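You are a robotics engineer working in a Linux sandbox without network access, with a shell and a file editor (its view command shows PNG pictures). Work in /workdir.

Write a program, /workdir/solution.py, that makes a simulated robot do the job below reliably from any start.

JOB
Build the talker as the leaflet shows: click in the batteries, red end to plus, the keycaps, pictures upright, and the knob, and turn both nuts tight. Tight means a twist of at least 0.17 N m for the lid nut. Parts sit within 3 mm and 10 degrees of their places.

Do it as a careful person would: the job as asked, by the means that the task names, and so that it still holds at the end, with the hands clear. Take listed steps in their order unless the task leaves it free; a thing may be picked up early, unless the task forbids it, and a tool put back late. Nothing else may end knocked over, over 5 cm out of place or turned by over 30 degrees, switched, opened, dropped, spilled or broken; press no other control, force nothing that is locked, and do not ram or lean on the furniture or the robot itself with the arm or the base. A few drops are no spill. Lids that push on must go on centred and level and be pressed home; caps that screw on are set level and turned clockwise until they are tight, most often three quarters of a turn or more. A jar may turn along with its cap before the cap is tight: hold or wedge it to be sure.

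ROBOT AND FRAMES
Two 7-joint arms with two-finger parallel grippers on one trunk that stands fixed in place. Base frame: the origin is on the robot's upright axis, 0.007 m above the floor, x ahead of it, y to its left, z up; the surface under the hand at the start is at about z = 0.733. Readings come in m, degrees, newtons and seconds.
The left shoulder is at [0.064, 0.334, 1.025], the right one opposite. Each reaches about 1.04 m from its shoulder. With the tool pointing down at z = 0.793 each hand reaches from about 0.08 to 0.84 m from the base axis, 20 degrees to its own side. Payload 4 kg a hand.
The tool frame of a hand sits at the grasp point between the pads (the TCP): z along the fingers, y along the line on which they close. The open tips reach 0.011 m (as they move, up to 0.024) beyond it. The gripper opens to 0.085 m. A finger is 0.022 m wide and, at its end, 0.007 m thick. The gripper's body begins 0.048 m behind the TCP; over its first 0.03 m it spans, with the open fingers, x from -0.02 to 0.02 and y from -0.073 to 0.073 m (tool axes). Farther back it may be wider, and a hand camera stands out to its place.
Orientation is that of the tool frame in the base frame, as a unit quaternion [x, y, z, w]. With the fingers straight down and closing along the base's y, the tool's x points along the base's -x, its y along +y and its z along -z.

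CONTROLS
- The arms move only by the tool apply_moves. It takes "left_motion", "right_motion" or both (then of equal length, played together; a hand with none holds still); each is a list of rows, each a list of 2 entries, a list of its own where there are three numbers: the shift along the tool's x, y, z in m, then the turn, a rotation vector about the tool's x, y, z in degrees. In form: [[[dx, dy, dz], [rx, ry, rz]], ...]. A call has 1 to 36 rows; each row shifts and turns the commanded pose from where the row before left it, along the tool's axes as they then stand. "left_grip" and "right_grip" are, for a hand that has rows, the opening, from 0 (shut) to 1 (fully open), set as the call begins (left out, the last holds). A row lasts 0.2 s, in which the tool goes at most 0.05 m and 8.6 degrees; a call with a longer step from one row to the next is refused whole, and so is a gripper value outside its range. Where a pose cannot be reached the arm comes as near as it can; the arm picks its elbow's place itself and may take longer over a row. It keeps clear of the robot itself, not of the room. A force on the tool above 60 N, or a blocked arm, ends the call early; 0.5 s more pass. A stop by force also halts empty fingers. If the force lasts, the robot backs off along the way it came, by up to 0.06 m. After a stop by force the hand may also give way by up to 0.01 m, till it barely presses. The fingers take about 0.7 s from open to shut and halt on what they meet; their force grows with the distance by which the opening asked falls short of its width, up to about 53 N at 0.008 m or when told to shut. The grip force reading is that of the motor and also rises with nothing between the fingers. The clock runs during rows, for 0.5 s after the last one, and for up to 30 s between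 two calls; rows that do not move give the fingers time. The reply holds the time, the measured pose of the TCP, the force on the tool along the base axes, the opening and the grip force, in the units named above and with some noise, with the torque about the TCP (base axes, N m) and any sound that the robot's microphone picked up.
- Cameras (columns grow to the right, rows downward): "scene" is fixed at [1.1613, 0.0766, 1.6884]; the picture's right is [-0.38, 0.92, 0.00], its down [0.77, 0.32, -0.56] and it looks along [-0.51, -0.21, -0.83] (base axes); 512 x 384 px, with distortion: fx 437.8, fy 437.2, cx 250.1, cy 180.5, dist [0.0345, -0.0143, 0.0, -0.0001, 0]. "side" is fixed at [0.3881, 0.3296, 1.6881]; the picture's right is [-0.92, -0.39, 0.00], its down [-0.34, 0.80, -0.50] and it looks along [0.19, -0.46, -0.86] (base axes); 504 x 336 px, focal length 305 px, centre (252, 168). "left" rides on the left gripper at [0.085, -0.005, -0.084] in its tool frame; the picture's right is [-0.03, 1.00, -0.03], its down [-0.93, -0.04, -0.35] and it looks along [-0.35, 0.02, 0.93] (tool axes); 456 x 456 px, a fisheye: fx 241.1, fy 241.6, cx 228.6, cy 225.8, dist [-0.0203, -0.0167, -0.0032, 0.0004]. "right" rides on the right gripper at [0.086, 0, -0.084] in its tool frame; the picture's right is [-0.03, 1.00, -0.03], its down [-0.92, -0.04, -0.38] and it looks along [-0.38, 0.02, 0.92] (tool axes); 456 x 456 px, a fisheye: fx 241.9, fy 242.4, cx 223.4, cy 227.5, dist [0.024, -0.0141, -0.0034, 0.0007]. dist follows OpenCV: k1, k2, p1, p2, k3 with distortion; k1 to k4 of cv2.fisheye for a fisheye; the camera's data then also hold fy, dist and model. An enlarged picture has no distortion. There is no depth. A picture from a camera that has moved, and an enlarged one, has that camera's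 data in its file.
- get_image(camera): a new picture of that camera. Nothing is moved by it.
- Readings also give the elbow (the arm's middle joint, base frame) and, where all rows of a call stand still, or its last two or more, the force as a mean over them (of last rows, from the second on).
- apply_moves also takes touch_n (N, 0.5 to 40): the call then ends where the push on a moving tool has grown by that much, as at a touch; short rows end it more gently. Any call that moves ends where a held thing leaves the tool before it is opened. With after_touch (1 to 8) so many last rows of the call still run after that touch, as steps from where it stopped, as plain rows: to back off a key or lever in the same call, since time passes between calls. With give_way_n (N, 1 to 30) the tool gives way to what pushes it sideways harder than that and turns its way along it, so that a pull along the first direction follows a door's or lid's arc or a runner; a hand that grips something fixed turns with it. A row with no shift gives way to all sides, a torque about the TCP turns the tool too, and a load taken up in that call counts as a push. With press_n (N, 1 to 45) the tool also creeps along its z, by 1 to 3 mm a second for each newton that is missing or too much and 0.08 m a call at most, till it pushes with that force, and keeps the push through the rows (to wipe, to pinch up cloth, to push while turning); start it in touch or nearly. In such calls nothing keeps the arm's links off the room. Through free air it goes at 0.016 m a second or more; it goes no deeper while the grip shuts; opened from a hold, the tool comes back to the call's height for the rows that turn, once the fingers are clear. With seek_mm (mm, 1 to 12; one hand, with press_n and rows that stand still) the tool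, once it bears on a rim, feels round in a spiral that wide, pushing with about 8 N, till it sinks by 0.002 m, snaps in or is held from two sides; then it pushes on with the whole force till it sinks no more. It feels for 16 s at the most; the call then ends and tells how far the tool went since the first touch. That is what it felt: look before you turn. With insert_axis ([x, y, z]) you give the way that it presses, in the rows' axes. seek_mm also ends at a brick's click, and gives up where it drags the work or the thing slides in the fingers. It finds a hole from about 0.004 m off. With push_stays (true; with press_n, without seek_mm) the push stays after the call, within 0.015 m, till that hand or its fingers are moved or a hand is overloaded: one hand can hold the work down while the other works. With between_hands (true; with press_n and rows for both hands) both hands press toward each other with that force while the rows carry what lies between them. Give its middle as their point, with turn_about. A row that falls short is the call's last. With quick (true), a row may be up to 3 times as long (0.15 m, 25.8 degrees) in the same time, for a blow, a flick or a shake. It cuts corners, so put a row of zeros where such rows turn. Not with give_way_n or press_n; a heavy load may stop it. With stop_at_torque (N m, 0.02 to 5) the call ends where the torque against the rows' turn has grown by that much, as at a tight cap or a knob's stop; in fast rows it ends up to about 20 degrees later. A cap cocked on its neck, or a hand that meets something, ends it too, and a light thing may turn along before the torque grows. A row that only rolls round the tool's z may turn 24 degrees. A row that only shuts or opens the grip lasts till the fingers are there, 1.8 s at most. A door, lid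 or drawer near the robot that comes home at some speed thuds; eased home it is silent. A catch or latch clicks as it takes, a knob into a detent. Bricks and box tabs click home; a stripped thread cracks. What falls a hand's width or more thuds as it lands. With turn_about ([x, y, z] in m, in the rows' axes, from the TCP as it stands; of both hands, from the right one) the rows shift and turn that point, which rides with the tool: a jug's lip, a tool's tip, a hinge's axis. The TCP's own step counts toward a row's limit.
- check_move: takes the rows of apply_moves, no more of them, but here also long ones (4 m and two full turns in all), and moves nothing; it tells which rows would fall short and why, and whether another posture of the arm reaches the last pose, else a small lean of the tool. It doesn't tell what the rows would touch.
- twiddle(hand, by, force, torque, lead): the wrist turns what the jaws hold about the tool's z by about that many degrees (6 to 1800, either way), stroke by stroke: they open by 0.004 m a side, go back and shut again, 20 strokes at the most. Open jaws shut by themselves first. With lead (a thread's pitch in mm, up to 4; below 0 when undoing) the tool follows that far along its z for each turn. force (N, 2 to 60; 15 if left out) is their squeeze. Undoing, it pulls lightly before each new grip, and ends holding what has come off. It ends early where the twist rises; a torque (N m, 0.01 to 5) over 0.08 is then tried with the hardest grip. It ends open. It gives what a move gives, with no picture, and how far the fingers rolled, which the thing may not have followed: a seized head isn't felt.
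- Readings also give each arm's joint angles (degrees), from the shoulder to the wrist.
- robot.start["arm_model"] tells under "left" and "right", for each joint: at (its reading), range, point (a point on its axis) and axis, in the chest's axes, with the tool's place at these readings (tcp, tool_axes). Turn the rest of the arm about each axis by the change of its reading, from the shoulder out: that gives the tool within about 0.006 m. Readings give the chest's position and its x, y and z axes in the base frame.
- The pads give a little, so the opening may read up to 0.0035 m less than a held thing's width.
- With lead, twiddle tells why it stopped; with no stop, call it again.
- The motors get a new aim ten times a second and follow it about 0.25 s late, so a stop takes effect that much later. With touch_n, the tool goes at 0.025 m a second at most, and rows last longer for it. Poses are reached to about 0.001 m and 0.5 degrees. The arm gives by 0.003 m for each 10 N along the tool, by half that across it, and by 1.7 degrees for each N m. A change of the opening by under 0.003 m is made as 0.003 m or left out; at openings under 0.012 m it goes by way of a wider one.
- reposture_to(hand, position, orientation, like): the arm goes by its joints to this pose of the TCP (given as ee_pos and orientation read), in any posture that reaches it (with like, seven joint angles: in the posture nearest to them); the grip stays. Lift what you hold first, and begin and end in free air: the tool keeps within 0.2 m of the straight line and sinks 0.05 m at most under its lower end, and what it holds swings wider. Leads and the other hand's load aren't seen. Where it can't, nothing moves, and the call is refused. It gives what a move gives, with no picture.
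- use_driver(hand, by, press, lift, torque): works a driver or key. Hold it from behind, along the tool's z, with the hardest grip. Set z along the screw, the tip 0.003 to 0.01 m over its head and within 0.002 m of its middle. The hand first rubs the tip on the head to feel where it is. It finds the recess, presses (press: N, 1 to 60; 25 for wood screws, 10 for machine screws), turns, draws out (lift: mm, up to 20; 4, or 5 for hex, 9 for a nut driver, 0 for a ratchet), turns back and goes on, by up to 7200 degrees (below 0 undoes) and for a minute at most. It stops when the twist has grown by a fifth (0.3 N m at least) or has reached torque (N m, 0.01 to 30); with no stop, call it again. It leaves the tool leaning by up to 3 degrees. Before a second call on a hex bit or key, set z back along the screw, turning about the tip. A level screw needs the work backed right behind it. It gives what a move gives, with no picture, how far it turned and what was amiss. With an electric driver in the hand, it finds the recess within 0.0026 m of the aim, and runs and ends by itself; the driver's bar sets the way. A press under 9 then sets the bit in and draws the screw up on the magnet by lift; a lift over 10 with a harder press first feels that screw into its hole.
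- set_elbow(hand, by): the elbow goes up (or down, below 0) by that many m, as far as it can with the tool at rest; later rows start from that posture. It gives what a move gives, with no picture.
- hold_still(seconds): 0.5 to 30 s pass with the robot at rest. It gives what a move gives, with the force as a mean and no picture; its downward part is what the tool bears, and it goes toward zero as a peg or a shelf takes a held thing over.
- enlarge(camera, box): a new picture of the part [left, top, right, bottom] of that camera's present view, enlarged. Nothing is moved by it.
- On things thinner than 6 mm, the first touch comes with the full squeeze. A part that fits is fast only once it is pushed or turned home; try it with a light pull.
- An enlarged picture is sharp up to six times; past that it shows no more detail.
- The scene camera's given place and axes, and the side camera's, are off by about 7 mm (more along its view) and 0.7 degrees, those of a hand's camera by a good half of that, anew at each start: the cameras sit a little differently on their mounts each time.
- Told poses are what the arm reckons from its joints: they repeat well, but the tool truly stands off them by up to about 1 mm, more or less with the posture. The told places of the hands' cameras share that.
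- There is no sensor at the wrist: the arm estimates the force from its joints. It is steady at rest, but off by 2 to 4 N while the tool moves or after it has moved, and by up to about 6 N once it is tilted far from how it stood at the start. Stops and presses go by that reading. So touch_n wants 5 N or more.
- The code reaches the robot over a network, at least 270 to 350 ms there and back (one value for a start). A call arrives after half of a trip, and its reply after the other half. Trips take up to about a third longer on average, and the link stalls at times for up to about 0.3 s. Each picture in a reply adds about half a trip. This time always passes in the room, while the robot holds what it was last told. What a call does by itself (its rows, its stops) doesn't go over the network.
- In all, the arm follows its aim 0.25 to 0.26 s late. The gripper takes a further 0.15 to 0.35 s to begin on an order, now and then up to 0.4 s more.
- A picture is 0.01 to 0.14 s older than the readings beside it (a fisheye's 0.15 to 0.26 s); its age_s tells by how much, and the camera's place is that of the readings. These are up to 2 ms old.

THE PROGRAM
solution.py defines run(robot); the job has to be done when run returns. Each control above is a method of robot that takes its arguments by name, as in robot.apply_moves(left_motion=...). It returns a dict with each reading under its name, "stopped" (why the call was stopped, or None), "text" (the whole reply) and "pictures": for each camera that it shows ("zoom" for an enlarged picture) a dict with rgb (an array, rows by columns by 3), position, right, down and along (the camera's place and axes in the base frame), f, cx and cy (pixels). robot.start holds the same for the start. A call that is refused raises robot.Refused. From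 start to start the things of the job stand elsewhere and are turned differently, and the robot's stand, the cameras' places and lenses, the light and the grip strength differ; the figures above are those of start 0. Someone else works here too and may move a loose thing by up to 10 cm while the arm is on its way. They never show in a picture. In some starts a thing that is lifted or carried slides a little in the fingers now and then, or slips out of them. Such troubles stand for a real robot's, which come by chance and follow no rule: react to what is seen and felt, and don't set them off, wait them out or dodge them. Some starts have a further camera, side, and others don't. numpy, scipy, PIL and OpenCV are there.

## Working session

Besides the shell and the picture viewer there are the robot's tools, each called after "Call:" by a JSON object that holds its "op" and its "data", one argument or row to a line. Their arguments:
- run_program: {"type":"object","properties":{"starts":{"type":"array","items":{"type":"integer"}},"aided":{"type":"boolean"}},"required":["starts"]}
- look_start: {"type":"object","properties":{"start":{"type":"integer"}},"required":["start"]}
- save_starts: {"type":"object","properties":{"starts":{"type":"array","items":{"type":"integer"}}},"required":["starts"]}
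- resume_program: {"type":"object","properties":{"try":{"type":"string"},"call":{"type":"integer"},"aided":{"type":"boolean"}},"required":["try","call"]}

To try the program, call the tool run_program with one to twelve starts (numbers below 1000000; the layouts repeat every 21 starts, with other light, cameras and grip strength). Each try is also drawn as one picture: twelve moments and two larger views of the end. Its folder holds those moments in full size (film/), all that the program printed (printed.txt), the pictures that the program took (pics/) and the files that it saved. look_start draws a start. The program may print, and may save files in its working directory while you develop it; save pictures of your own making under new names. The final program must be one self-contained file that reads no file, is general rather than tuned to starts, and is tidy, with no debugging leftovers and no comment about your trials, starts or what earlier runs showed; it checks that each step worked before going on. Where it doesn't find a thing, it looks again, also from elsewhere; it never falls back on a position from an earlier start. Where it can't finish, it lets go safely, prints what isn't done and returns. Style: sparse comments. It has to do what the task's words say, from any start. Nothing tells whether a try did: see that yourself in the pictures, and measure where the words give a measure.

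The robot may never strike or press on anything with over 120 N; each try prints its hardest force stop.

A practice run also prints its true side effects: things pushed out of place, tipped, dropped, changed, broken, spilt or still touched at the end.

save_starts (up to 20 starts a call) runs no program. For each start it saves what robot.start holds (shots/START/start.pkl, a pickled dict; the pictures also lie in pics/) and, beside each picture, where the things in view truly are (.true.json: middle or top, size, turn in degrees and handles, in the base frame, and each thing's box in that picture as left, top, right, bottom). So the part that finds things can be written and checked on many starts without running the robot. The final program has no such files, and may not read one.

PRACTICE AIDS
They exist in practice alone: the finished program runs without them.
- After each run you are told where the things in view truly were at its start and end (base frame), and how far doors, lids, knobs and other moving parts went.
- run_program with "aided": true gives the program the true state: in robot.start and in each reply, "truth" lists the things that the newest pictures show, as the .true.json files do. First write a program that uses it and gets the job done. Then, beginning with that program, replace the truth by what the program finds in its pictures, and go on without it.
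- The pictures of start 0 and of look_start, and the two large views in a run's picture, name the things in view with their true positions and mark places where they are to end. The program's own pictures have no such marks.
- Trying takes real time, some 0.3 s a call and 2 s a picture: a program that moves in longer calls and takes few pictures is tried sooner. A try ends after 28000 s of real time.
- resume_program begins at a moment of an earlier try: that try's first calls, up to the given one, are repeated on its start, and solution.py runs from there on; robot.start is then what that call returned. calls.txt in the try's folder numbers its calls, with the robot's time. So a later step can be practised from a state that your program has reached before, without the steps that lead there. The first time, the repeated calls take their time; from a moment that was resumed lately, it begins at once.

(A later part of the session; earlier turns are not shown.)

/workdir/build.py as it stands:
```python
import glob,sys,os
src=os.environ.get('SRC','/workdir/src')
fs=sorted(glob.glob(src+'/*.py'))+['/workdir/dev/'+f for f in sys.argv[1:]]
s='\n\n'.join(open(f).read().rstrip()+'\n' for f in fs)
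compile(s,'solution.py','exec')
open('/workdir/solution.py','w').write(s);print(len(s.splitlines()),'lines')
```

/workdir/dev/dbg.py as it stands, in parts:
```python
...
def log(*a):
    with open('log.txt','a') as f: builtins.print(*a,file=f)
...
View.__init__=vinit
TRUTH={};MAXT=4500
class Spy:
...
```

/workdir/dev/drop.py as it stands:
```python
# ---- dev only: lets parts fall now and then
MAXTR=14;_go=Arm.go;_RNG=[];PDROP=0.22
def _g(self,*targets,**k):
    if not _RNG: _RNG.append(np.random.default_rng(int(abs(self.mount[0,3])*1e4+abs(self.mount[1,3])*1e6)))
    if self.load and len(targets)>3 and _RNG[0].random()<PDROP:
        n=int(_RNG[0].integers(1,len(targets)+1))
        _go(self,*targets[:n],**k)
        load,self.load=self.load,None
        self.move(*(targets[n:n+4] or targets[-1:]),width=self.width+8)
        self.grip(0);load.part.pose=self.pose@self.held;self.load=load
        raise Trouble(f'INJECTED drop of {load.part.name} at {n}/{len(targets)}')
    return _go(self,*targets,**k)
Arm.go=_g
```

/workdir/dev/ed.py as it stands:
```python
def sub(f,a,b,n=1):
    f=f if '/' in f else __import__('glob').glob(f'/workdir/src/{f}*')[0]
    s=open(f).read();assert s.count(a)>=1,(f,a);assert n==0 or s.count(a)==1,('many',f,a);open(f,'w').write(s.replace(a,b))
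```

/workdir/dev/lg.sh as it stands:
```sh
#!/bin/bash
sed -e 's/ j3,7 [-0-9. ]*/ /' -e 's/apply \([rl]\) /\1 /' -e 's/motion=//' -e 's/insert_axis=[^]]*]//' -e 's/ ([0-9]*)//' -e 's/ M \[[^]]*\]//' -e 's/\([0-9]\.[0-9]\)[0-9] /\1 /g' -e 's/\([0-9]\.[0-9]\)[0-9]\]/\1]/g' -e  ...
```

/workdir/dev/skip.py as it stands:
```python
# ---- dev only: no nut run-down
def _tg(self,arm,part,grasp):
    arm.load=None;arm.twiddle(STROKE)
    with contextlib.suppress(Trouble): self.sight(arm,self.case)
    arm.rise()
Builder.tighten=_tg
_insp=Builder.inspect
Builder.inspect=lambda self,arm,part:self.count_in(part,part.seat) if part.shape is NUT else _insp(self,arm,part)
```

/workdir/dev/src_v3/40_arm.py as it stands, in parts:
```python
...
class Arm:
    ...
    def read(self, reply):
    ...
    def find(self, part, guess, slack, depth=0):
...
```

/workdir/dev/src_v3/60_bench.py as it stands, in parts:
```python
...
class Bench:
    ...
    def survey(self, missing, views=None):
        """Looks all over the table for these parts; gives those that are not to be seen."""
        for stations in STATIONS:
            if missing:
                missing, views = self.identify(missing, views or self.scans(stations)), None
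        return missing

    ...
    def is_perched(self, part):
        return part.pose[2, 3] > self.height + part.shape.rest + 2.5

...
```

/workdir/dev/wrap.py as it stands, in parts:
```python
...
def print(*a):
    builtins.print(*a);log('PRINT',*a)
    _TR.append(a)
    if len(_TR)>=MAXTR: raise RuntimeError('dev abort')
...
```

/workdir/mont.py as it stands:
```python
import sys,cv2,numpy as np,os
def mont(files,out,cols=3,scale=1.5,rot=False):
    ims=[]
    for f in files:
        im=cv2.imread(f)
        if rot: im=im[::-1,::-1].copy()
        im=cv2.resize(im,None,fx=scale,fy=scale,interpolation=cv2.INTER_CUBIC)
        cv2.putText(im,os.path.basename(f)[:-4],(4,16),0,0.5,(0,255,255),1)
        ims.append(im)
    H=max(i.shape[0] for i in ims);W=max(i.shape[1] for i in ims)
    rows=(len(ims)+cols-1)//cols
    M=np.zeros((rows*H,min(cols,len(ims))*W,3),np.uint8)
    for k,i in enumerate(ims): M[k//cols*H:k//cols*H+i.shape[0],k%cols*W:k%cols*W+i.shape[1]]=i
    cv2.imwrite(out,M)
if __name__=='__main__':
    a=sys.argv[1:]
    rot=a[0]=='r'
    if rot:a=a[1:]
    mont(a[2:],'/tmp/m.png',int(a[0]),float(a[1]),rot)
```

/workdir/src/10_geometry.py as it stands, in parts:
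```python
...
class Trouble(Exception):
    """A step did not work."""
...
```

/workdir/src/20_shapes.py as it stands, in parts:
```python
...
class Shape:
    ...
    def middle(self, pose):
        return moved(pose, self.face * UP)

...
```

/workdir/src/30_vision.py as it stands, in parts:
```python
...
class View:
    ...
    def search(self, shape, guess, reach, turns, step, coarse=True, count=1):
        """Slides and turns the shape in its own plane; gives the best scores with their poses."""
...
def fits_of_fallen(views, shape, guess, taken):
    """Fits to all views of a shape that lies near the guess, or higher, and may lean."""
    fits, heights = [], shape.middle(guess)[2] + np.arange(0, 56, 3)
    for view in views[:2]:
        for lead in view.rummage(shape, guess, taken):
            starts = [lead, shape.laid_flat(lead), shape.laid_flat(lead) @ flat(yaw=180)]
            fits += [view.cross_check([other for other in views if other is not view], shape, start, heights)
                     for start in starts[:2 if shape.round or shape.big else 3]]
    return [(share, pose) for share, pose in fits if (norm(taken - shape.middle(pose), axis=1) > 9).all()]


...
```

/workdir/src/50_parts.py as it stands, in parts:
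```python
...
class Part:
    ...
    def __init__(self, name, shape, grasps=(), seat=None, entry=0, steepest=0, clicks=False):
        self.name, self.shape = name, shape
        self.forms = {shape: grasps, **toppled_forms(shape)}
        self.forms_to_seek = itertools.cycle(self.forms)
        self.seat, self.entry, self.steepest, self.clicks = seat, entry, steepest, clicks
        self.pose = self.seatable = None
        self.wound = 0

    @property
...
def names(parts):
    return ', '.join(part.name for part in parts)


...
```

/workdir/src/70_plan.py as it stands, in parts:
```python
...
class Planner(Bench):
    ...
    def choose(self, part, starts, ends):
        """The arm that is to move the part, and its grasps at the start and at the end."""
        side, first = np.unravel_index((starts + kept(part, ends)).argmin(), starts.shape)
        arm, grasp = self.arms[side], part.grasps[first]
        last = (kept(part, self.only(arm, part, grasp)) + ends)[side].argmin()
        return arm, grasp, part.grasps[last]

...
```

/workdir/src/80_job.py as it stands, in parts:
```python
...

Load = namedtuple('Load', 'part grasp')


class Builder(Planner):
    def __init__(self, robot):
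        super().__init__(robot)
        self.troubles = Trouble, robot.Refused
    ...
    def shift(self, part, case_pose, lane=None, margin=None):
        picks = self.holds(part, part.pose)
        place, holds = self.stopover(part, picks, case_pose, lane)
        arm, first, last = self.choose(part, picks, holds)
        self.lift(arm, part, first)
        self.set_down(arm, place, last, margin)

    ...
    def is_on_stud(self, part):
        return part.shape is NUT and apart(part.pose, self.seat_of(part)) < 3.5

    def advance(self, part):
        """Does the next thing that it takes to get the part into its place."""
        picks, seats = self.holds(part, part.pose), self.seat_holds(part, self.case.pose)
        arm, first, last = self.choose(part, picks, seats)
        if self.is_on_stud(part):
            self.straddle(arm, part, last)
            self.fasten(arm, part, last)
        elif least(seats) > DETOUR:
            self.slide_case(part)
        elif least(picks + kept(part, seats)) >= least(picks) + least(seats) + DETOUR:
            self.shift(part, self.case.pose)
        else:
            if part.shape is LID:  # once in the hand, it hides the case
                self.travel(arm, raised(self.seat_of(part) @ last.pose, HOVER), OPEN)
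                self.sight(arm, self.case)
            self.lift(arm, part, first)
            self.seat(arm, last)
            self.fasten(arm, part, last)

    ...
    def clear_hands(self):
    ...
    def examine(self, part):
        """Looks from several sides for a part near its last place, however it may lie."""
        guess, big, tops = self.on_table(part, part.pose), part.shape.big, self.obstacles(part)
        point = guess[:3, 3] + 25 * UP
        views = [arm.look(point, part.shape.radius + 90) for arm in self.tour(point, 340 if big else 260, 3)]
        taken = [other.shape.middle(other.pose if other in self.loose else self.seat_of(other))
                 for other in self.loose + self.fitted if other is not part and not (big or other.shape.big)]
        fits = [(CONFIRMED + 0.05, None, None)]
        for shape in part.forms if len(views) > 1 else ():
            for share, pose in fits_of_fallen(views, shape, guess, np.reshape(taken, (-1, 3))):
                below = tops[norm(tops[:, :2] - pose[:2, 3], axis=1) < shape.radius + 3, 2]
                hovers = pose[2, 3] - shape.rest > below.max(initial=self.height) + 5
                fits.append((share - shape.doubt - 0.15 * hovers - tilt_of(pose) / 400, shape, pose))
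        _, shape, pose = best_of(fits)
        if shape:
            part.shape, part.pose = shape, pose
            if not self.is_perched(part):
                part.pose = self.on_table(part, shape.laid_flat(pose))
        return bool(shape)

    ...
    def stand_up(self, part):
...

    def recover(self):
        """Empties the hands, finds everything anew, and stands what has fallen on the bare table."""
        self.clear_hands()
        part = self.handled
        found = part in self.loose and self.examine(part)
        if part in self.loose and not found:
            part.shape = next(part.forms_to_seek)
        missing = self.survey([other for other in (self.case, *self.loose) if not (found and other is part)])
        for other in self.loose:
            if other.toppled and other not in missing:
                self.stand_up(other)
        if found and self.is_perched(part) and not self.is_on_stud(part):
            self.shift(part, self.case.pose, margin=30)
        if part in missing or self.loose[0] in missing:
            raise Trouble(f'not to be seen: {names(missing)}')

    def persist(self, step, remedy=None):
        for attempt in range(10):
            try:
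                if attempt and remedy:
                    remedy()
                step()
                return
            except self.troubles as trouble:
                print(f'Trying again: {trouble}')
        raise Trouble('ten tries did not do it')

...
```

Call:
{"op": "run_program", "data": {
  "starts": [4,7],
  "aided": true
}}

```text
start 4: the program ran to its end; ended at 1474 s after 509 calls; force stops 0; side effects: none; picture: runs/049_start4/film.png
truly, at the start (base frame, m): talker case middle [0.722, -0.085, 0.767], turned -84.0 degrees; speaker middle [0.57, 0.204, 0.756], turned 50.0 degrees; switch board middle [0.877, -0.355, 0.755], turned 61.0 degrees; talker lid middle [0.765, 0.241, 0.765], turned -106.0 degrees; battery middle [0.562, -0.031, 0.753], turned -90.0 degrees; battery middle [0.856, -0.213, 0.753], turned 120.0 degrees; more keycap middle [0.707, -0.26, 0.754], turned -177.0 degrees; drink keycap middle [0.773, -0.233, 0.754], turned 155.0 degrees; eat keycap middle [0.801, 0.433, 0.754], turned 25.0 degrees; yes keycap middle [0.703, -0.346, 0.754], turned -38.0 degrees; no keycap middle [0.588, -0.37, 0.754], turned -16.0 degrees; help keycap middle [0.742, -0.439, 0.754], turned 107.0 degrees; lid nut middle [0.596, 0.111, 0.752], turned -8.0 degrees; lid nut middle [0.727, -0.54, 0.752], turned -105.0 degrees; volume knob middle [0.554, 0.292, 0.754], turned -71.0 degrees; battery rest middle [0.605, -0.273, 0.75], turned -80.0 degrees
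truly, at the end (base frame, m): talker case middle [0.722, -0.085, 0.767], turned -84.0 degrees; speaker middle [0.569, 0.316, 0.76], turned 2.0 degrees; switch board middle [0.877, -0.355, 0.755], turned 61.0 degrees; talker lid middle [0.765, 0.241, 0.765], turned -106.0 degrees; battery middle [0.562, -0.031, 0.753], turned -90.0 degrees; battery middle [0.856, -0.213, 0.753], turned 120.0 degrees; more keycap middle [0.669, 0.079, 0.754], turned 101.0 degrees; drink keycap middle [0.773, -0.233, 0.754], turned 155.0 degrees; eat keycap middle [0.801, 0.433, 0.754], turned 25.0 degrees; yes keycap middle [0.703, -0.346, 0.754], turned -38.0 degrees; no keycap middle [0.588, -0.37, 0.754], turned -16.0 degrees; help keycap middle [0.742, -0.439, 0.754], turned 107.0 degrees; lid nut middle [0.596, 0.111, 0.752], turned -8.0 degrees; lid nut middle [0.727, -0.54, 0.752], turned -105.0 degrees; volume knob middle [0.55, 0.282, 0.754], turned -73.0 degrees; battery rest middle [0.605, -0.273, 0.75], turned -80.0 degrees
speaker toppled True 0 [([0.564, 0.257, 0.756], 0)]
speaker toppled True 0 [([0.585, 0.23, 0.756], 0)]
speaker toppled True 54 [([0.569, 0.316, 0.76], 54)]
TROUBLE the fingers met something above the speaker [([0.569, 0.316, 0.76], 54)]
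TROUBLE the fingers met something above the speaker [([0.569, 0.316, 0.76], 54)]
TROUBLE the fingers met something above the speaker [([0.569, 0.316, 0.76], 54)]
TROUBLE the fingers met something above the speaker [([0.569, 0.316, 0.76], 54)]
speaker stood up [([0.569, 0.316, 0.76], 54)]
more keycap toppled True 180 [([0.669, 0.079, 0.754], 180)]
TROUBLE the fingers met something above the speaker [([0.669, 0.079, 0.754], 180)]
TROUBLE the fingers met something above the speaker [([0.669, 0.079, 0.754], 180)]
TROUBLE the fingers met something above the speaker [([0.669, 0.079, 0.754], 180)]
 90) for arm in self.tour(point, 340 if big else 260, 3)]
             ~~~~~~~~^^^^^^^^^^^^^^^^^^^^^^^^^^^^^^^
  File "solution.py", line 889, in look
    picture = self.enlarge((left, top, left + 2 * half, top + 2 * half))
  File "solution.py", line 909, in enlarge
    return self.robot.enlarge(camera=self.side, box=box)['pictures']['zoom']
           ~~~~~~~~~~~~~~~~~~^^^^^^^^^^^^^^^^^^^^^^^^^^^
  File "solution.py", line 1777, in f
    if time.time()-_T0>MAXT: raise RuntimeError('dev time abort')
                             ^^^^^^^^^^^^^^^^^^^^^^^^^^^^^^^^^^^^
RuntimeError: dev time abort

start 7: the program ran to its end; ended at 1436 s after 435 calls; force stops 0; side effects: none; picture: runs/049_start7/film.png
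truly, at the start (base frame, m): 
truly, at the end (base frame, m): 
speaker toppled True 0 [([0.605, 0.399, 0.75], 0)]
speaker toppled True 180 [([0.605, 0.399, 0.75], 0)]
speaker stood up [([0.774, 0.285, 0.75], 180)]
more keycap toppled True 180 [([0.602, 0.28, 0.748], 0)]
more keycap stood up [([0.614, 0.331, 0.748], 180)]
knob toppled True 90 [([0.577, 0.109, 0.749], 0)]
knob toppled True 0 [([0.577, 0.109, 0.749], 0)]
knob toppled True 90 [([0.577, 0.109, 0.749], 0)]
knob stood up [([0.648, -0.286, 0.753], 90)]
The talker is built.
```

```bash
cd /workdir && dev/lg.sh 049 4 | grep -m1 -B8 -A8 "## tip speaker" | cut -c1-200; cat > dev/tips.py <<'E'
import re,sys,glob
for d in sorted(glob.glob(f'/workdir/runs/{sys.argv[1]}_*')):
  L=open(d+'/log.txt').read().split('\n');print(d[-11:])
  for i,l in enumerate(L):
    if l.startswith('## tip'):
        i+=1;l=L[i]
        j=next((k for k in range(i+1,len(L)) if L[k].startswith('## ')),len(L))
        t=[x for x in L[i:j] if 'touch_n=8' in x];r=[]
        for k in range(j,len(L)):
            if ' rum' in L[k]: r.append(L[k])
            elif r: break
        f=lambda x:re.search(r'\[[-\d.]+ [-\d.]+ [-\d.]+ yaw.*?\]',x)[0]+('S' if 'stopped' in x else '')
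        print(' ',l[8:l.find(' call')],re.sub(r'\.\d\d','',f(t[-1])) if t else '','->',*(x.split()[1]+x.split()[3][1:] for x in r))
E
python3 dev/tips.py 049
```

```text
## examine speaker call 168
169 482.4 l 14 grip=1.0 [590.2 326.8 927.3 y0.3 t0.3] F [0.2 0.9 -0.9] w 85.3 0.0 
171 486.9 l 15 grip=1.0 [571.4 288.8 927.5 y-100.1 t0.1] F [1.5 0.6 -0.5] w 85.3 0.2 
173 493.8 l 27 grip=1.0 [549.5 338.7 928.0 y99.8 t0.1] F [0.4 0.6 -2.7] w 85.3 0.1 
 rum28 SPEAKER v3 q=0.4 [574.4 315.9 753.9 y-178.4 t45.7] guess [565. 315. 746.] truth [569. 316. 760.] 2.0 54 3s
 rum29 T180_2 v3 q=0.3 [565.2 314.2 758.3 y-177.5 t13.9] guess [565. 315. 746.] truth [569. 316. 760.] 2.0 54 5s
 rum30 T94_2 v3 q=0.7 [552.4 313.6 749.2 y-178.6 t41.6] guess [565. 315. 746.] truth [569. 316. 760.] 2.0 54 23s
 rum31 T54_2 v3 q=0.7 [564.4 315.0 745.5 y-177.9 t1.6] guess [565. 315. 746.] truth [569. 316. 760.] 2.0 54 22s
## tip speaker call 174
## take left speaker spin180 tilt15 w38 call 174
175 528.2 l 15 grip=0.588 [561.4 315.3 823.8 y2.0 t14.8] F [0.2 1.1 -2.0] w 50.4 0.2 
176 531.1 l touch_n=8 2 [562.2 315.0 785.4 y2.1 t14.9] F [0.3 0.7 0.2] w 50.4 0.3 {STOP2} 
PRINT TROUBLE the fingers met something above the speaker [([0.569 0.316 0.7] 54)]
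## clear_hands call 176
177 532.4 l 1 grip=0.652 [561.1 315.1 785.2 y2.0 t14.9] F [0.0 0.8 -0.5] w 55.5 0.1 
178 533.8 l 3 [561.6 315.3 830.4 y2.0 t14.9] F [1.6 -0.2 -1.4] w 55.2 0.1 
## examine speaker call 178
/049_start4
  left speaker spin180 tilt15 w38 [562 315 785 yaw 2 tilt 14]S -> SPEAKER=0.46 T180_2=0.30 T94_2=0.71 T54_2=0.71
  left speaker spin180 tilt15 w38 [562 314 785 yaw 1 tilt 15]S -> SPEAKER=0.45 T180_2=0.32 T94_2=0.71 T54_2=0.71
  left speaker spin180 tilt15 w38 [562 314 785 yaw 2 tilt 15]S -> SPEAKER=0.32 T180_2=0.30 T94_2=0.72 T54_2=0.72
  left speaker spin180 tilt15 w38 [562 314 785 yaw 1 tilt 14]S -> more=0.26 T180_0=0.85 T101_0=0.52
  left speaker spin180 tilt15 w38 [562 315 785 yaw 1 tilt 15]S -> SPEAKER=0.32 T180_2=0.30 T94_2=0.73 T54_2=0.72
  left speaker spin180 tilt15 w38 [562 315 785 yaw 3 tilt 14]S -> SPEAKER=0.29 T180_2=0.26 T94_2=0.73 T54_2=0.72
  left speaker spin180 tilt15 w38 [562 314 785 yaw 3 tilt 15]S -> SPEAKER=0.27 T180_2=0.27 T94_2=0.72 T54_2=0.72
/049_start7
  left speaker spin30 tilt50 w22 [734 350 769 yaw 120 tilt 40] -> SPEAKER=0.39 T180_2=0.52 T94_2=0.63 T54_2=0.42
  left speaker spin0 tilt0 w38 [700 325 767 yaw 90 tilt 50] -> SPEAKER=0.50 T180_2=0.32 T94_2=0.78 T54_2=0.78
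  left speaker spin180 tilt8 w38 [679 369 770 yaw 90 tilt 30] -> SPEAKER=0.90 T180_2=0.43 T94_2=0.39 T54_2=0.62
  left more keycap spin90 tilt-29 w41 [627 406 767 yaw 119 tilt 50] -> more=0.27 T180_0=0.52 T101_0=0.75
  left more keycap spin0 tilt-29 w41 [628 406 762 yaw 120 tilt 49] -> more=0.84 T180_0=0.57 T101_0=0.44
  right knob spin180 tilt50 w25.5 [624 -291 766 yaw 59 tilt 30]S -> KNOB=0.76 T180_1=0.26 T90_1=0.47
```

```bash
cd /workdir && sed -i 's/MAXT=4500/MAXT=6000/' dev/dbg.py && python3 build.py dbg.py wrap.py drop.py skip.py
```

```text
1857 lines
```

Call:
{"op": "run_program", "data": {
  "starts": [1,2,3,8,13],
  "aided": true
}}

```text
start 1: the program ran to its end; ended at 1587 s after 887 calls; force stops 0; side effects: none; picture: runs/050_start1/film.png
truly, at the start (base frame, m): talker case middle [0.663, 0.004, 0.77], turned -164.0 degrees; speaker middle [0.533, -0.306, 0.759], turned 58.0 degrees; switch board middle [0.732, -0.218, 0.758], turned 98.0 degrees; talker lid middle [0.766, 0.247, 0.768], turned -92.0 degrees; battery middle [0.866, -0.039, 0.756], turned 91.0 degrees; battery middle [0.617, -0.179, 0.756], turned 12.0 degrees; more keycap middle [0.874, -0.274, 0.757], turned 20.0 degrees; drink keycap middle [0.73, -0.498, 0.757], turned -102.0 degrees; eat keycap middle [0.711, -0.382, 0.757], turned -84.0 degrees; yes keycap middle [0.638, -0.339, 0.757], turned -80.0 degrees; no keycap middle [0.609, 0.348, 0.757], turned 83.0 degrees; help keycap middle [0.822, 0.012, 0.757], turned 15.0 degrees; lid nut middle [0.532, -0.36, 0.755], turned 75.0 degrees; lid nut middle [0.602, 0.226, 0.755], turned -143.0 degrees; volume knob middle [0.625, 0.435, 0.757], turned 29.0 degrees; battery rest middle [0.571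, -0.232, 0.753], turned -102.0 degrees
truly, at the end (base frame, m): talker case middle [0.662, 0.003, 0.77], turned -164.0 degrees; speaker middle [0.754, -0.032, 0.765], turned 63.0 degrees; switch board middle [0.654, 0.032, 0.77], turned -164.0 degrees; talker lid middle [0.766, 0.247, 0.768], turned -92.0 degrees; battery middle [0.704, -0.046, 0.766], turned -164.0 degrees; battery middle [0.65, -0.061, 0.766], turned -164.0 degrees; more keycap middle [0.712, 0.022, 0.781], turned -164.0 degrees; drink keycap middle [0.66, 0.008, 0.781], turned -164.0 degrees; eat keycap middle [0.608, -0.007, 0.781], turned -164.0 degrees; yes keycap middle [0.667, -0.072, 0.774], turned -74.0 degrees; no keycap middle [0.609, 0.348, 0.757], turned 83.0 degrees; help keycap middle [0.822, 0.012, 0.757], turned 15.0 degrees; lid nut middle [0.532, -0.36, 0.755], turned 75.0 degrees; lid nut middle [0.602, 0.226, 0.755], turned -143.0 degrees; volume knob middle [0.625, 0.435, 0.757], turned 29.0 degrees; battery rest middle [0.571, -0.232, 0.753], turned -102.0 degrees
Trying again: INJECTED drop of yes keycap at 9/17
Trying again: not to be seen: yes keycap
Trying again: not to be seen: yes keycap
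Trying again: the yes keycap has toppled over
Trying again: not to be seen: yes keycap
Trying again: not to be seen: yes keycap
Trying again: the yes keycap has toppled over
Trying again: not to be seen: yes keycap
Trying again: not to be seen: yes keycap
Trying again: the yes keycap has toppled over
Giving up: ten tries did not do it. Not fitted: yes keycap, no keycap, help keycap, lid, nut, nut, knob.

start 2: the program ran to its end; ended at 2171 s after 1075 calls; force stops 0; side effects: none; picture: runs/050_start2/film.png
truly, at the start (base frame, m): 
truly, at the end (base frame, m): 
Trying again: the yes keycap is not where it was expected
Trying again: INJECTED drop of battery at 4/12
Trying again: INJECTED drop of battery at 8/14
Trying again: INJECTED drop of battery at 7/20
Trying again: INJECTED drop of battery at 3/15
Trying again: INJECTED drop of battery at 9/23
Trying again: INJECTED drop of speaker at 5/9
Trying again: INJECTED drop of speaker at 4/12
Trying again: INJECTED drop of eat keycap at 9/11
Trying again: INJECTED drop of eat keycap at 9/10
Trying again: INJECTED drop of eat keycap at 7/13
Trying again: INJECTED drop of no keycap at 6/14
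Trying again: INJECTED drop of help keycap at 3/15
Trying again: INJECTED drop of help keycap at 2/13
dev abort

start 3: the program ran to its end; ended at 1191 s after 541 calls; force stops 0; side effects: none; picture: runs/050_start3/film.png
truly, at the start (base frame, m): 
truly, at the end (base frame, m): 
Trying again: INJECTED drop of speaker at 12/14
Trying again: INJECTED drop of yes keycap at 17/19
Trying again: INJECTED drop of yes keycap at 1/13
Trying again: INJECTED drop of lid at 10/10
The talker is built.

start 8: the program ran to its end; ended at 1161 s after 549 calls; force stops 0; side effects: none; picture: runs/050_start8/film.png
truly, at the start (base frame, m): talker case middle [0.731, -0.014, 0.754], turned -101.0 degrees; speaker middle [0.53, 0.362, 0.743], turned -46.0 degrees; switch board middle [0.928, -0.314, 0.742], turned 20.0 degrees; talker lid middle [0.741, 0.238, 0.752], turned -21.0 degrees; battery middle [0.666, -0.299, 0.74], turned -96.0 degrees; battery middle [0.537, -0.004, 0.74], turned -63.0 degrees; more keycap middle [0.593, 0.11, 0.741], turned 85.0 degrees; drink keycap middle [0.585, 0.433, 0.741], turned -168.0 degrees; eat keycap middle [0.735, -0.349, 0.741], turned -33.0 degrees; yes keycap middle [0.592, -0.473, 0.741], turned 3.0 degrees; no keycap middle [0.683, -0.172, 0.741], turned 98.0 degrees; help keycap middle [0.725, -0.257, 0.741], turned 133.0 degrees; lid nut middle [0.531, 0.204, 0.739], turned -23.0 degrees; lid nut middle [0.6, -0.34, 0.739], turned -9.0 degrees; volume knob middle [0.582, -0.409, 0.741], turned -69.0 degrees; battery rest middle [0.577, -0.239, 0.736], turned -40.0 degrees
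truly, at the end (base frame, m): talker case middle [0.69, -0.015, 0.754], turned -114.0 degrees; speaker middle [0.775, 0.034, 0.749], turned 168.0 degrees; switch board middle [0.663, -0.003, 0.754], turned -114.0 degrees; talker lid middle [0.69, -0.015, 0.765], turned -114.0 degrees; battery middle [0.754, -0.013, 0.75], turned -113.0 degrees; battery middle [0.732, -0.065, 0.75], turned -114.0 degrees; more keycap middle [0.707, 0.037, 0.765], turned -113.0 degrees; drink keycap middle [0.686, -0.013, 0.765], turned -114.0 degrees; eat keycap middle [0.664, -0.062, 0.765], turned -114.0 degrees; yes keycap middle [0.662, 0.057, 0.765], turned -114.0 degrees; no keycap middle [0.64, 0.008, 0.765], turned -113.0 degrees; help keycap middle [0.618, -0.042, 0.765], turned -114.0 degrees; lid nut middle [0.717, 0.076, 0.775], turned -148.0 degrees; lid nut middle [0.641, -0.096, 0.775], turned 21.0 degrees; volume knob middle [0.711, -0.111, 0.775], turned -54.0 degrees; battery rest middle [0.577, -0.239, 0.736], turned -40.0 degrees
Trying again: INJECTED drop of more keycap at 14/22
Trying again: INJECTED drop of more keycap at 7/7
Trying again: INJECTED drop of yes keycap at 17/31
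Trying again: the lid slipped out of the fingers
Trying again: INJECTED drop of nut at 11/11
Trying again: the right hand did not arrive: None
The talker is built.

start 13: the program ran to its end; ended at 1706 s after 702 calls; force stops 0; side effects: none; picture: runs/050_start13/film.png
truly, at the start (base frame, m): talker case middle [0.683, -0.251, 0.763], turned -113.0 degrees; speaker middle [0.479, -0.264, 0.752], turned -109.0 degrees; switch board middle [0.637, -0.498, 0.751], turned -92.0 degrees; talker lid middle [0.764, 0.049, 0.76], turned 166.0 degrees; battery middle [0.8, -0.387, 0.748], turned 60.0 degrees; battery middle [0.542, -0.227, 0.748], turned -6.0 degrees; more keycap middle [0.521, -0.515, 0.749], turned -75.0 degrees; drink keycap middle [0.566, -0.021, 0.749], turned -159.0 degrees; eat keycap middle [0.608, 0.235, 0.749], turned -46.0 degrees; yes keycap middle [0.535, -0.587, 0.749], turned -106.0 degrees; no keycap middle [0.519, -0.124, 0.749], turned 38.0 degrees; help keycap middle [0.637, -0.064, 0.749], turned -116.0 degrees; lid nut middle [0.675, -0.687, 0.747], turned 53.0 degrees; lid nut middle [0.404, -0.504, 0.747], turned -139.0 degrees; volume knob middle [0.461, -0.482, 0.75], turned -150.0 degrees; battery rest middle [0.491, -0.346, 0.745], turned 92.0 degrees
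truly, at the end (base frame, m): talker case middle [0.681, -0.252, 0.763], turned -113.0 degrees; speaker middle [0.766, -0.202, 0.758], turned 95.0 degrees; switch board middle [0.654, -0.24, 0.763], turned -113.0 degrees; talker lid middle [0.681, -0.251, 0.774], turned -113.0 degrees; battery middle [0.723, -0.301, 0.758], turned -113.0 degrees; battery middle [0.745, -0.25, 0.758], turned -113.0 degrees; more keycap middle [0.698, -0.2, 0.773], turned -113.0 degrees; drink keycap middle [0.677, -0.25, 0.773], turned -113.0 degrees; eat keycap middle [0.656, -0.299, 0.773], turned -112.0 degrees; yes keycap middle [0.651, -0.181, 0.773], turned -113.0 degrees; no keycap middle [0.631, -0.23, 0.773], turned -113.0 degrees; help keycap middle [0.61, -0.28, 0.773], turned -113.0 degrees; lid nut middle [0.633, -0.334, 0.784], turned -48.0 degrees; lid nut middle [0.707, -0.161, 0.784], turned -49.0 degrees; volume knob middle [0.703, -0.348, 0.784], turned -22.0 degrees; battery rest middle [0.491, -0.346, 0.745], turned 92.0 degrees
Trying again: INJECTED drop of battery at 24/25
Trying again: INJECTED drop of speaker at 9/11
Trying again: INJECTED drop of drink keycap at 8/10
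Trying again: INJECTED drop of no keycap at 16/21
Trying again: INJECTED drop of no keycap at 3/5
Trying again: INJECTED drop of lid at 1/14
Trying again: INJECTED drop of nut at 5/18
Trying again: INJECTED drop of knob at 5/11
The talker is built.
```

```bash
cd /workdir; grep -E "rum" runs/050_start1/log.txt | head -9 | sed 's/  */ /g' | cut -c1-140; f=$(ls runs/050_start1/rum*.jpg | head -1); cp $f /tmp/a.jpg; python3 mont.py 1 1 /tmp/a.jpg; for s in 2 3 8 13; do echo == $s; python3 - <<E
import re
for l in open('runs/050_start$s/log.txt'):
    if ' rum' in l:
        w=l.split();print(('\n' if w[1][0]!='T' else '')+w[1]+w[3][1:],end=' ')
        if w[1][0]!='T': print(w[2],'dz',round(float(w[6])-float(re.search(r'guess \[.*?([\d.]+)\]',l)[1]),1),'t',w[10][:-4],end=' ')
    elif l.startswith(('## tip','## shift')): print(l.split()[1],end=' ')
print()
E
done; dev/lg.sh 050 8 | grep -B4 -A2 "did not arrive"
```

```text
 rum41 yes v3 q=0.27 [728.16 114.25 745.56 yaw 145.08 tilt 1.56] guess [642. 42. 748.] truth [667. -72. 774.] -74.0 38 44s
 rum42 T180_0 v3 q=0.54 [712.11 19.90 764.33 yaw -74.18 tilt 14.62] guess [642. 42. 748.] truth [667. -72. 774.] -74.0 38 18s
 rum43 T101_0 v3 q=0.46 [650.16 69.80 780.87 yaw -74.63 tilt 2.41] guess [642. 42. 748.] truth [667. -72. 774.] -74.0 38 29s
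 rum44 yes v3 q=0.25 [572.48 69.58 745.44 yaw 145.06 tilt 1.87] guess [642. 42. 748.] truth [667. -72. 774.] -74.0 38 39s
 rum45 T180_0 v3 q=0.49 [608.53 -7.22 765.56 yaw -74.02 tilt 1.55] guess [642. 42. 748.] truth [667. -72. 774.] -74.0 38 21s
 rum46 T101_0 v3 q=0.47 [607.72 67.79 794.90 yaw 105.45 tilt 32.85] guess [642. 42. 748.] truth [667. -72. 774.] -74.0 38 27s
 rum47 yes v3 q=0.30 [726.49 -38.44 753.14 yaw 148.63 tilt 6.94] guess [642. 42. 748.] truth [667. -72. 774.] -74.0 38 43s
 rum48 T180_0 v3 q=0.49 [659.95 8.83 757.73 yaw 105.26 tilt 2.43] guess [642. 42. 748.] truth [667. -72. 774.] -74.0 38 26s
 rum49 T101_0 v3 q=0.49 [613.16 70.24 792.87 yaw 106.63 tilt 32.91] guess [642. 42. 748.] truth [667. -72. 774.] -74.0 38 23s
== 2
shift 
yes=0.87 v3 dz 0.8 t 0 T180_0=0.53 T101_0=0.52 shift 
CELL=0.75 v3 dz 6.0 t 2 shift 
CELL=0.76 v3 dz -0.4 t 4 shift 
CELL=0.75 v3 dz -0.7 t 2 shift 
CELL=0.75 v3 dz -0.2 t 4 
CELL=0.74 v3 dz -0.8 t 1 
SPEAKER=0.37 v3 dz -1.4 t 17 T180_2=0.79 T94_2=0.42 T54_2=0.41 
SPEAKER=0.37 v3 dz 1.4 t 23 T180_2=0.80 T94_2=0.38 T54_2=0.39 tip 
SPEAKER=0.27 v3 dz -1.6 t 2 T180_2=0.35 T94_2=0.69 T54_2=0.69 tip 
SPEAKER=0.36 v3 dz -4.5 t 6 T180_2=0.34 T94_2=0.45 T54_2=0.74 
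SPEAKER=0.48 v3 dz 6.5 t 43 T180_2=0.31 T94_2=0.77 T54_2=0.77 tip 
SPEAKER=0.94 v3 dz -0.0 t 1 T180_2=0.39 T94_2=0.44 T54_2=0.85 
eat=0.80 v3 dz 26.9 t 37 T180_0=0.53 T101_0=0.48 shift 
eat=0.82 v3 dz 25.6 t 0 T180_0=0.52 T101_0=0.49 shift 
eat=0.83 v3 dz 7.5 t 20 T180_0=0.50 T101_0=0.46 shift 
no=0.80 v3 dz 0.2 t 0 T180_0=0.57 T101_0=0.37 
help=0.76 v3 dz 0.8 t 0 T180_0=0.50 T101_0=0.49 shift 
== 3
shift shift 
SPEAKER=0.85 v3 dz 0.7 t 1 T180_2=0.45 T94_2=0.39 T54_2=0.83 
yes=0.89 v3 dz 13.3 t 18 T180_0=0.57 T101_0=0.49 shift 
yes=0.86 v3 dz 12.2 t 28 T180_0=0.53 T101_0=0.64 shift 
LID=0.85 v3 dz 13.5 t 0 shift 
== 8
shift 
more=0.75 v3 dz 24.1 t 28 T180_0=0.48 T101_0=0.46 shift 
more=0.71 v3 dz 25.4 t 2 T180_0=0.55 T101_0=0.47 shift 
yes=0.82 v3 dz 0.0 t 1 T180_0=0.54 T101_0=0.57 
LID=0.88 v3 dz -0.5 t 0 
NUT=0.78 v3 dz 36.9 t 1 T90_1=0.39 
NUT=0.78 v3 dz 36.6 t 1 T90_1=0.39 
== 13

CELL=0.61 v3 dz 16.9 t 20 shift 
SPEAKER=0.39 v3 dz -2.4 t 22 T180_2=0.74 T94_2=0.38 T54_2=0.38 
SPEAKER=0.37 v3 dz -1.7 t 19 T180_2=0.77 T94_2=0.51 T54_2=0.33 tip 
SPEAKER=0.27 v3 dz 1.6 t 5 T180_2=0.29 T94_2=0.64 T54_2=0.63 tip 
SPEAKER=0.95 v3 dz 0.2 t 1 T180_2=0.44 T94_2=0.35 T54_2=0.87 
drink=0.78 v3 dz 26.0 t 33 T180_0=0.50 T101_0=0.56 shift 
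no=0.66 v3 dz 7.9 t 22 T180_0=0.53 T101_0=0.42 shift 
no=0.77 v3 dz 0.6 t 0 T180_0=0.50 T101_0=0.45 
LID=0.80 v3 dz -0.2 t 0 
NUT=0.73 v3 dz -0.2 t 1 T90_1=0.45 
KNOB=0.70 v3 dz 0.5 t 1 T180_1=0.65 T90_1=0.49 
KNOB=0.73 v3 dz 1.1 t 1 T180_1=0.66 T90_1=0.47 tip 
KNOB=0.31 v3 dz 3.9 t 19 T180_1=0.27 T90_1=0.70 tip 
KNOB=0.75 v3 dz 0.1 t 3 T180_1=0.15 T90_1=0.28 
#### advance nut call 475
## straddle right nut spin0 tilt0 w24 call 475
476 1006.1 l 11 [339.3 270.4 959.9 y-0.0 t0.2] F [-0.2 -1.3 0.8] w 0.0 50.1 
477 1011.1 r 19 grip=0.376 [689.7 31.8 840.9 y-80.3 t0.3] F [-1.6 -1.1 -1.2] w 32.0 0.2 {'right hand out of reach approached as far as the arm can': 'row 16 (row 16: joint 4 at its end (1 is at the shoulder); short by 0.
PRINT Trying again: the right hand did not arrive: None
## clear_hands call 477
478 1012.5 r 1 grip=0.435 [689.0 32.3 841.6 y-80.3 t0.3] F [-1.3 -0.4 -1.0] w 36.7 0.1 
```

View /tmp/m.png

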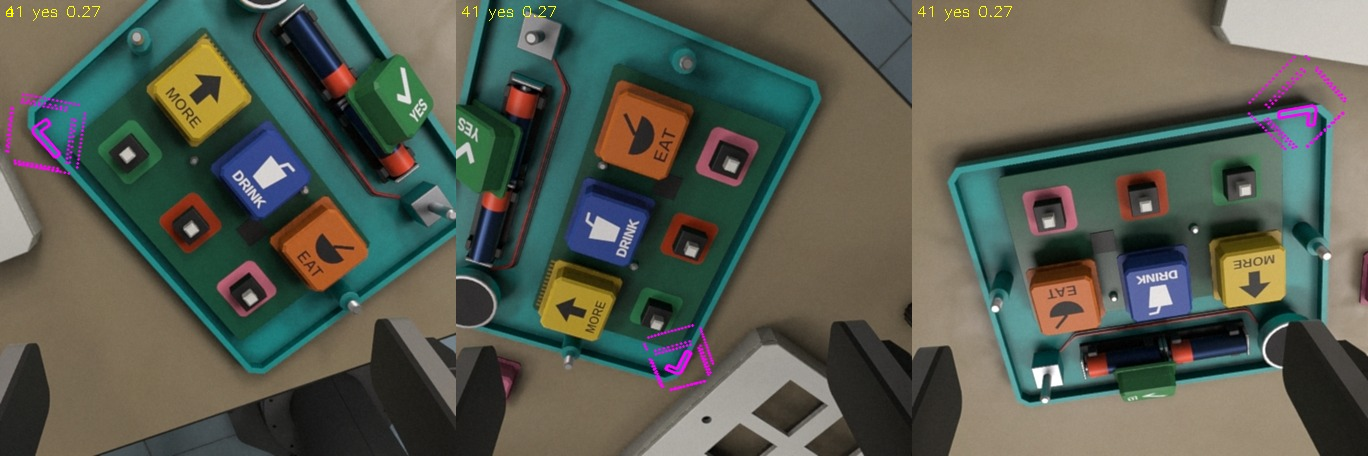

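```bash
cd /workdir && dev/lg.sh 050 8 | awk '/INJECTED drop of nut/{f=1} f' | grep -E "^##|PRINT|rum|hunt" | head -14 | cut -c1-150;  dev/lg.sh 050 8 | grep -B14 "INJECTED drop of nut" | cut -c1-130; cat dev/t13.py | head -20
```

```text
PRINT Trying again: INJECTED drop of nut at 11/11
## clear_hands call 435
## examine nut call 438
 rum70 NUT v3 q=0.7 [716.7 76.0 768.8 y-177.8 t1.5] guess [718. 76. 732.] truth [717. 76. 775.] -98.0 0 5s
 rum71 T90_1 v3 q=0.3 [725.1 -6.4 758.6 y-24.1 t2.8] guess [718. 76. 732.] truth [717. 76. 775.] -98.0 0 26s
## survey call 444
#### advance nut call 475
## straddle right nut spin0 tilt0 w24 call 475
PRINT Trying again: the right hand did not arrive: None
## clear_hands call 477
## examine nut call 479
 rum72 NUT v3 q=0.7 [716.7 76.0 768.6 y-177.7 t1.5] guess [717. 76. 732.] truth [717. 76. 775.] -98.0 0 14s
 rum73 T90_1 v3 q=0.3 [725.4 -6.2 758.3 y156.2 t1.8] guess [717. 76. 732.] truth [717. 76. 775.] -98.0 0 48s
## survey call 486
 fit67 other q=0.8 [690.8 -14.9 732.4 y-113.6 t0.0] d [-0.0 0.0 0.1 -0. -0. -0.2]
 fit68 LID q=0.8 [690.6 -14.8 745.3 y-113.6 t0.7] d [-0.0 -0.2 0.4 -0.7 -0.0 0.0]
 gauge q=0.9 [690.6 -14.8 745.3 y-113.6 t0.6] d [-0.0 -0.2 0.4 -0.6 -0.0 0.0]
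#### advance nut call 427
## take left nut spin90 tilt0 w24 call 427
428 923.6 l 12 grip=0.424 [530.5 204.3 803.5 y-13.1 t0.2] F [-1.8 -1.4 1.9] w 36.7 0.1 
 fit69 NUT q=0.6 [531.0 204.5 731.9 y-103.2 t0.0] d [-0.4 0.3 -0.4 0. -0. -0.1]
430 927.0 l touch_n=8 2 [530.8 204.4 758.4 y-13.1 t0.1] F [-1.0 -0.2 3.4] w 36.7 0.0 
431 928.4 l 1 grip=0.0 [530.8 204.4 758.9 y-13.1 t0.2] F [-0.9 -0.1 3.8] w 24.0 70.0 
432 929.4 l 1 [530.1 204.5 778.1 y-13.1 t0.2] F [-0.6 -1.8 1.5] w 24.0 69.7 
## seat left spin0 tilt0 w24 call 432
433 932.8 l 12 [717.9 76.5 824.9 y-88.3 t0.4] F [-0.7 -1.0 2.1] w 24.0 70.3 
434 934.0 l 2 grip=0.376 [717.8 76.4 825.0 y-88.3 t0.1] F [-0.7 -0.9 1.3] w 32.5 0.1 
435 935.6 l 1 grip=0.0 [717.8 76.5 824.9 y-88.3 t0.1] F [-0.6 -1.0 1.2] w 0.0 50.8 
PRINT Trying again: INJECTED drop of nut at 11/11
from load import *
def mk(d,z,n=72): return Shape((24, 24), 12, [circle(0, 0, 22.85, 11.9, 72, 0, 18, 0.35), circle(0, 0, 6.6, 12, 28, 0)], [circle(0,0,d,z,n,0,18,.35)], drum(0, 0, 22.6, 0, 11.7), period=20)
V={'none':NUT,'23.2/.5':mk(23.2,.5),'23.4/.7':mk(23.4,.7),'22.85/.1':mk(22.85,.1)}
S={k:[] for k in V};K={k:[] for k in V};C={k:[] for k in V};D={k:[] for k in V}
for d in sorted(glob.glob('../runs/03[18]*_*')):
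    st=sorted(glob.glob(d+'/state_*.pkl'))
    st=pickle.load(open(st[0],'rb'))
    for k in(1,2):
        v=scan_of(d,k)
        for p in st['loose'][-3:]:
            q={n:v.locate(s,p['pose'],6,10)[0] for n,s in V.items()}
            if q['none']>.2:
                for n in V: (S if p['name']=='nut' else K)[n].append(q[n])
    for f in fits(d.split('/')[-1].replace('_start','/')).values():
        if f['shape']=='NUT':
            v=view_of(f)
            for n,s in V.items():
                q,T=v.locate(s,f['guess'],10,10,f['slack']);C[n].append(q);D[n].append(norm(s.middle(T)-s.middle(f['T'])))
for n in V: print(n,'\n scan',np.sort(S[n])[:12],np.median(S[n]).round(2),'\n knob',np.sort(K[n])[-5:],'\n close',np.sort(C[n])[:14],np.median(C[n]).round(2),'\n d',np.sort(D[n])[-8:])
```

```bash
cd /workdir/dev && python3 - <<'E'
from ed import sub
def cut(f,a,b,new):
    s=open(f).read();i=s.index(a);j=s.index(b,i);open(f,'w').write(s[:i]+new+s[j:])
cut('/workdir/src/80_job.py','    def recover(','    def persist(','''    def recover(self):
        """Empties the hands, finds everything anew, and stands what has fallen on the bare table."""
        self.clear_hands()
        part, things = self.handled, [self.case, *self.loose]
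        found = part in self.loose and self.examine(part)
        if part in self.loose and not found:
            part.shape = in_turn(list(part.forms), part.searches)
            part.searches += 1
        missing = self.survey([other for other in things if not (found and other is part)])
        if part in missing and part in self.loose:  # it may lie on one of the big things
            part.pose = in_turn([other.pose for other in things if other.shape.big], part.searches - 1)
        if part in missing or self.loose[0] in missing:
            self.handled = part if part in missing else self.loose[0]
            raise Trouble(f'not to be seen: {names(missing)}')
        for other in self.loose:
            if other.toppled:
                self.stand_up(other)
        if found and self.is_perched(part) and not self.is_on_stud(part):
            self.shift(part, self.case.pose, margin=30)

''')
sub('80','''Load = namedtuple('Load', 'part grasp')
''','''Load = namedtuple('Load', 'part grasp')


def in_turn(choices, count):
    return choices[count % len(choices)]
''')
sub('80',"            part.shape, part.pose = shape, pose\n","            part.shape, part.pose, part.searches = shape, pose, 0\n")
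sub('50',"        self.forms_to_seek = itertools.cycle(self.forms)\n","")
sub('50',"        self.wound = 0\n","        self.wound = self.searches = 0\n")
sub('80',"        arm, first, last = self.choose(part, picks, seats)\n        if self.is_on_stud(part):","        arm, first, last = self.choose(part, seats if self.is_on_stud(part) else picks, seats)\n        if self.is_on_stud(part):")
sub('30',"    return [(share, pose) for share, pose in fits if (norm(taken - shape.middle(pose), axis=1) > 9).all()]","    return [fit for fit in fits if (norm((taken - shape.middle(fit[1])) * (1, 1, 0.6), axis=1) > 9).all()]")
E
sed -n '/def recover/,$p' ../src/80_job.py | head -5
```

```text
    def recover(self):
        """Empties the hands, finds everything anew, and stands what has fallen on the bare table."""
        self.clear_hands()
        part, things = self.handled, [self.case, *self.loose]
        found = part in self.loose and self.examine(part)
```

```bash
cd /workdir && cat > dev/ex.py <<'E'
import re,sys,glob
for d in sorted(glob.glob(f'/workdir/runs/{sys.argv[1]}_*')):
  print('==',d[-11:],end=' ')
  for l in open(d+'/log.txt'):
    if ' rum' in l:
        w=l.split();print(('\n' if w[1][0]!='T' else '')+w[1]+w[3][1:],end=' ')
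        if w[1][0]!='T': print(w[2],'dz',round(float(w[6])-float(re.search(r'guess \[.*?([\d.]+)\]',l)[1]),1),'t',w[10][:-4],end=' ')
    elif l.startswith(('## tip','## shift')): print(l.split()[1],end=' ')
  print()
E
sed -i 's/MAXTR=14/MAXTR=18/; s/PDROP=0.22/PDROP=0.2/' dev/drop.py; python3 build.py dbg.py wrap.py drop.py skip.py
```

```text
1864 lines
```

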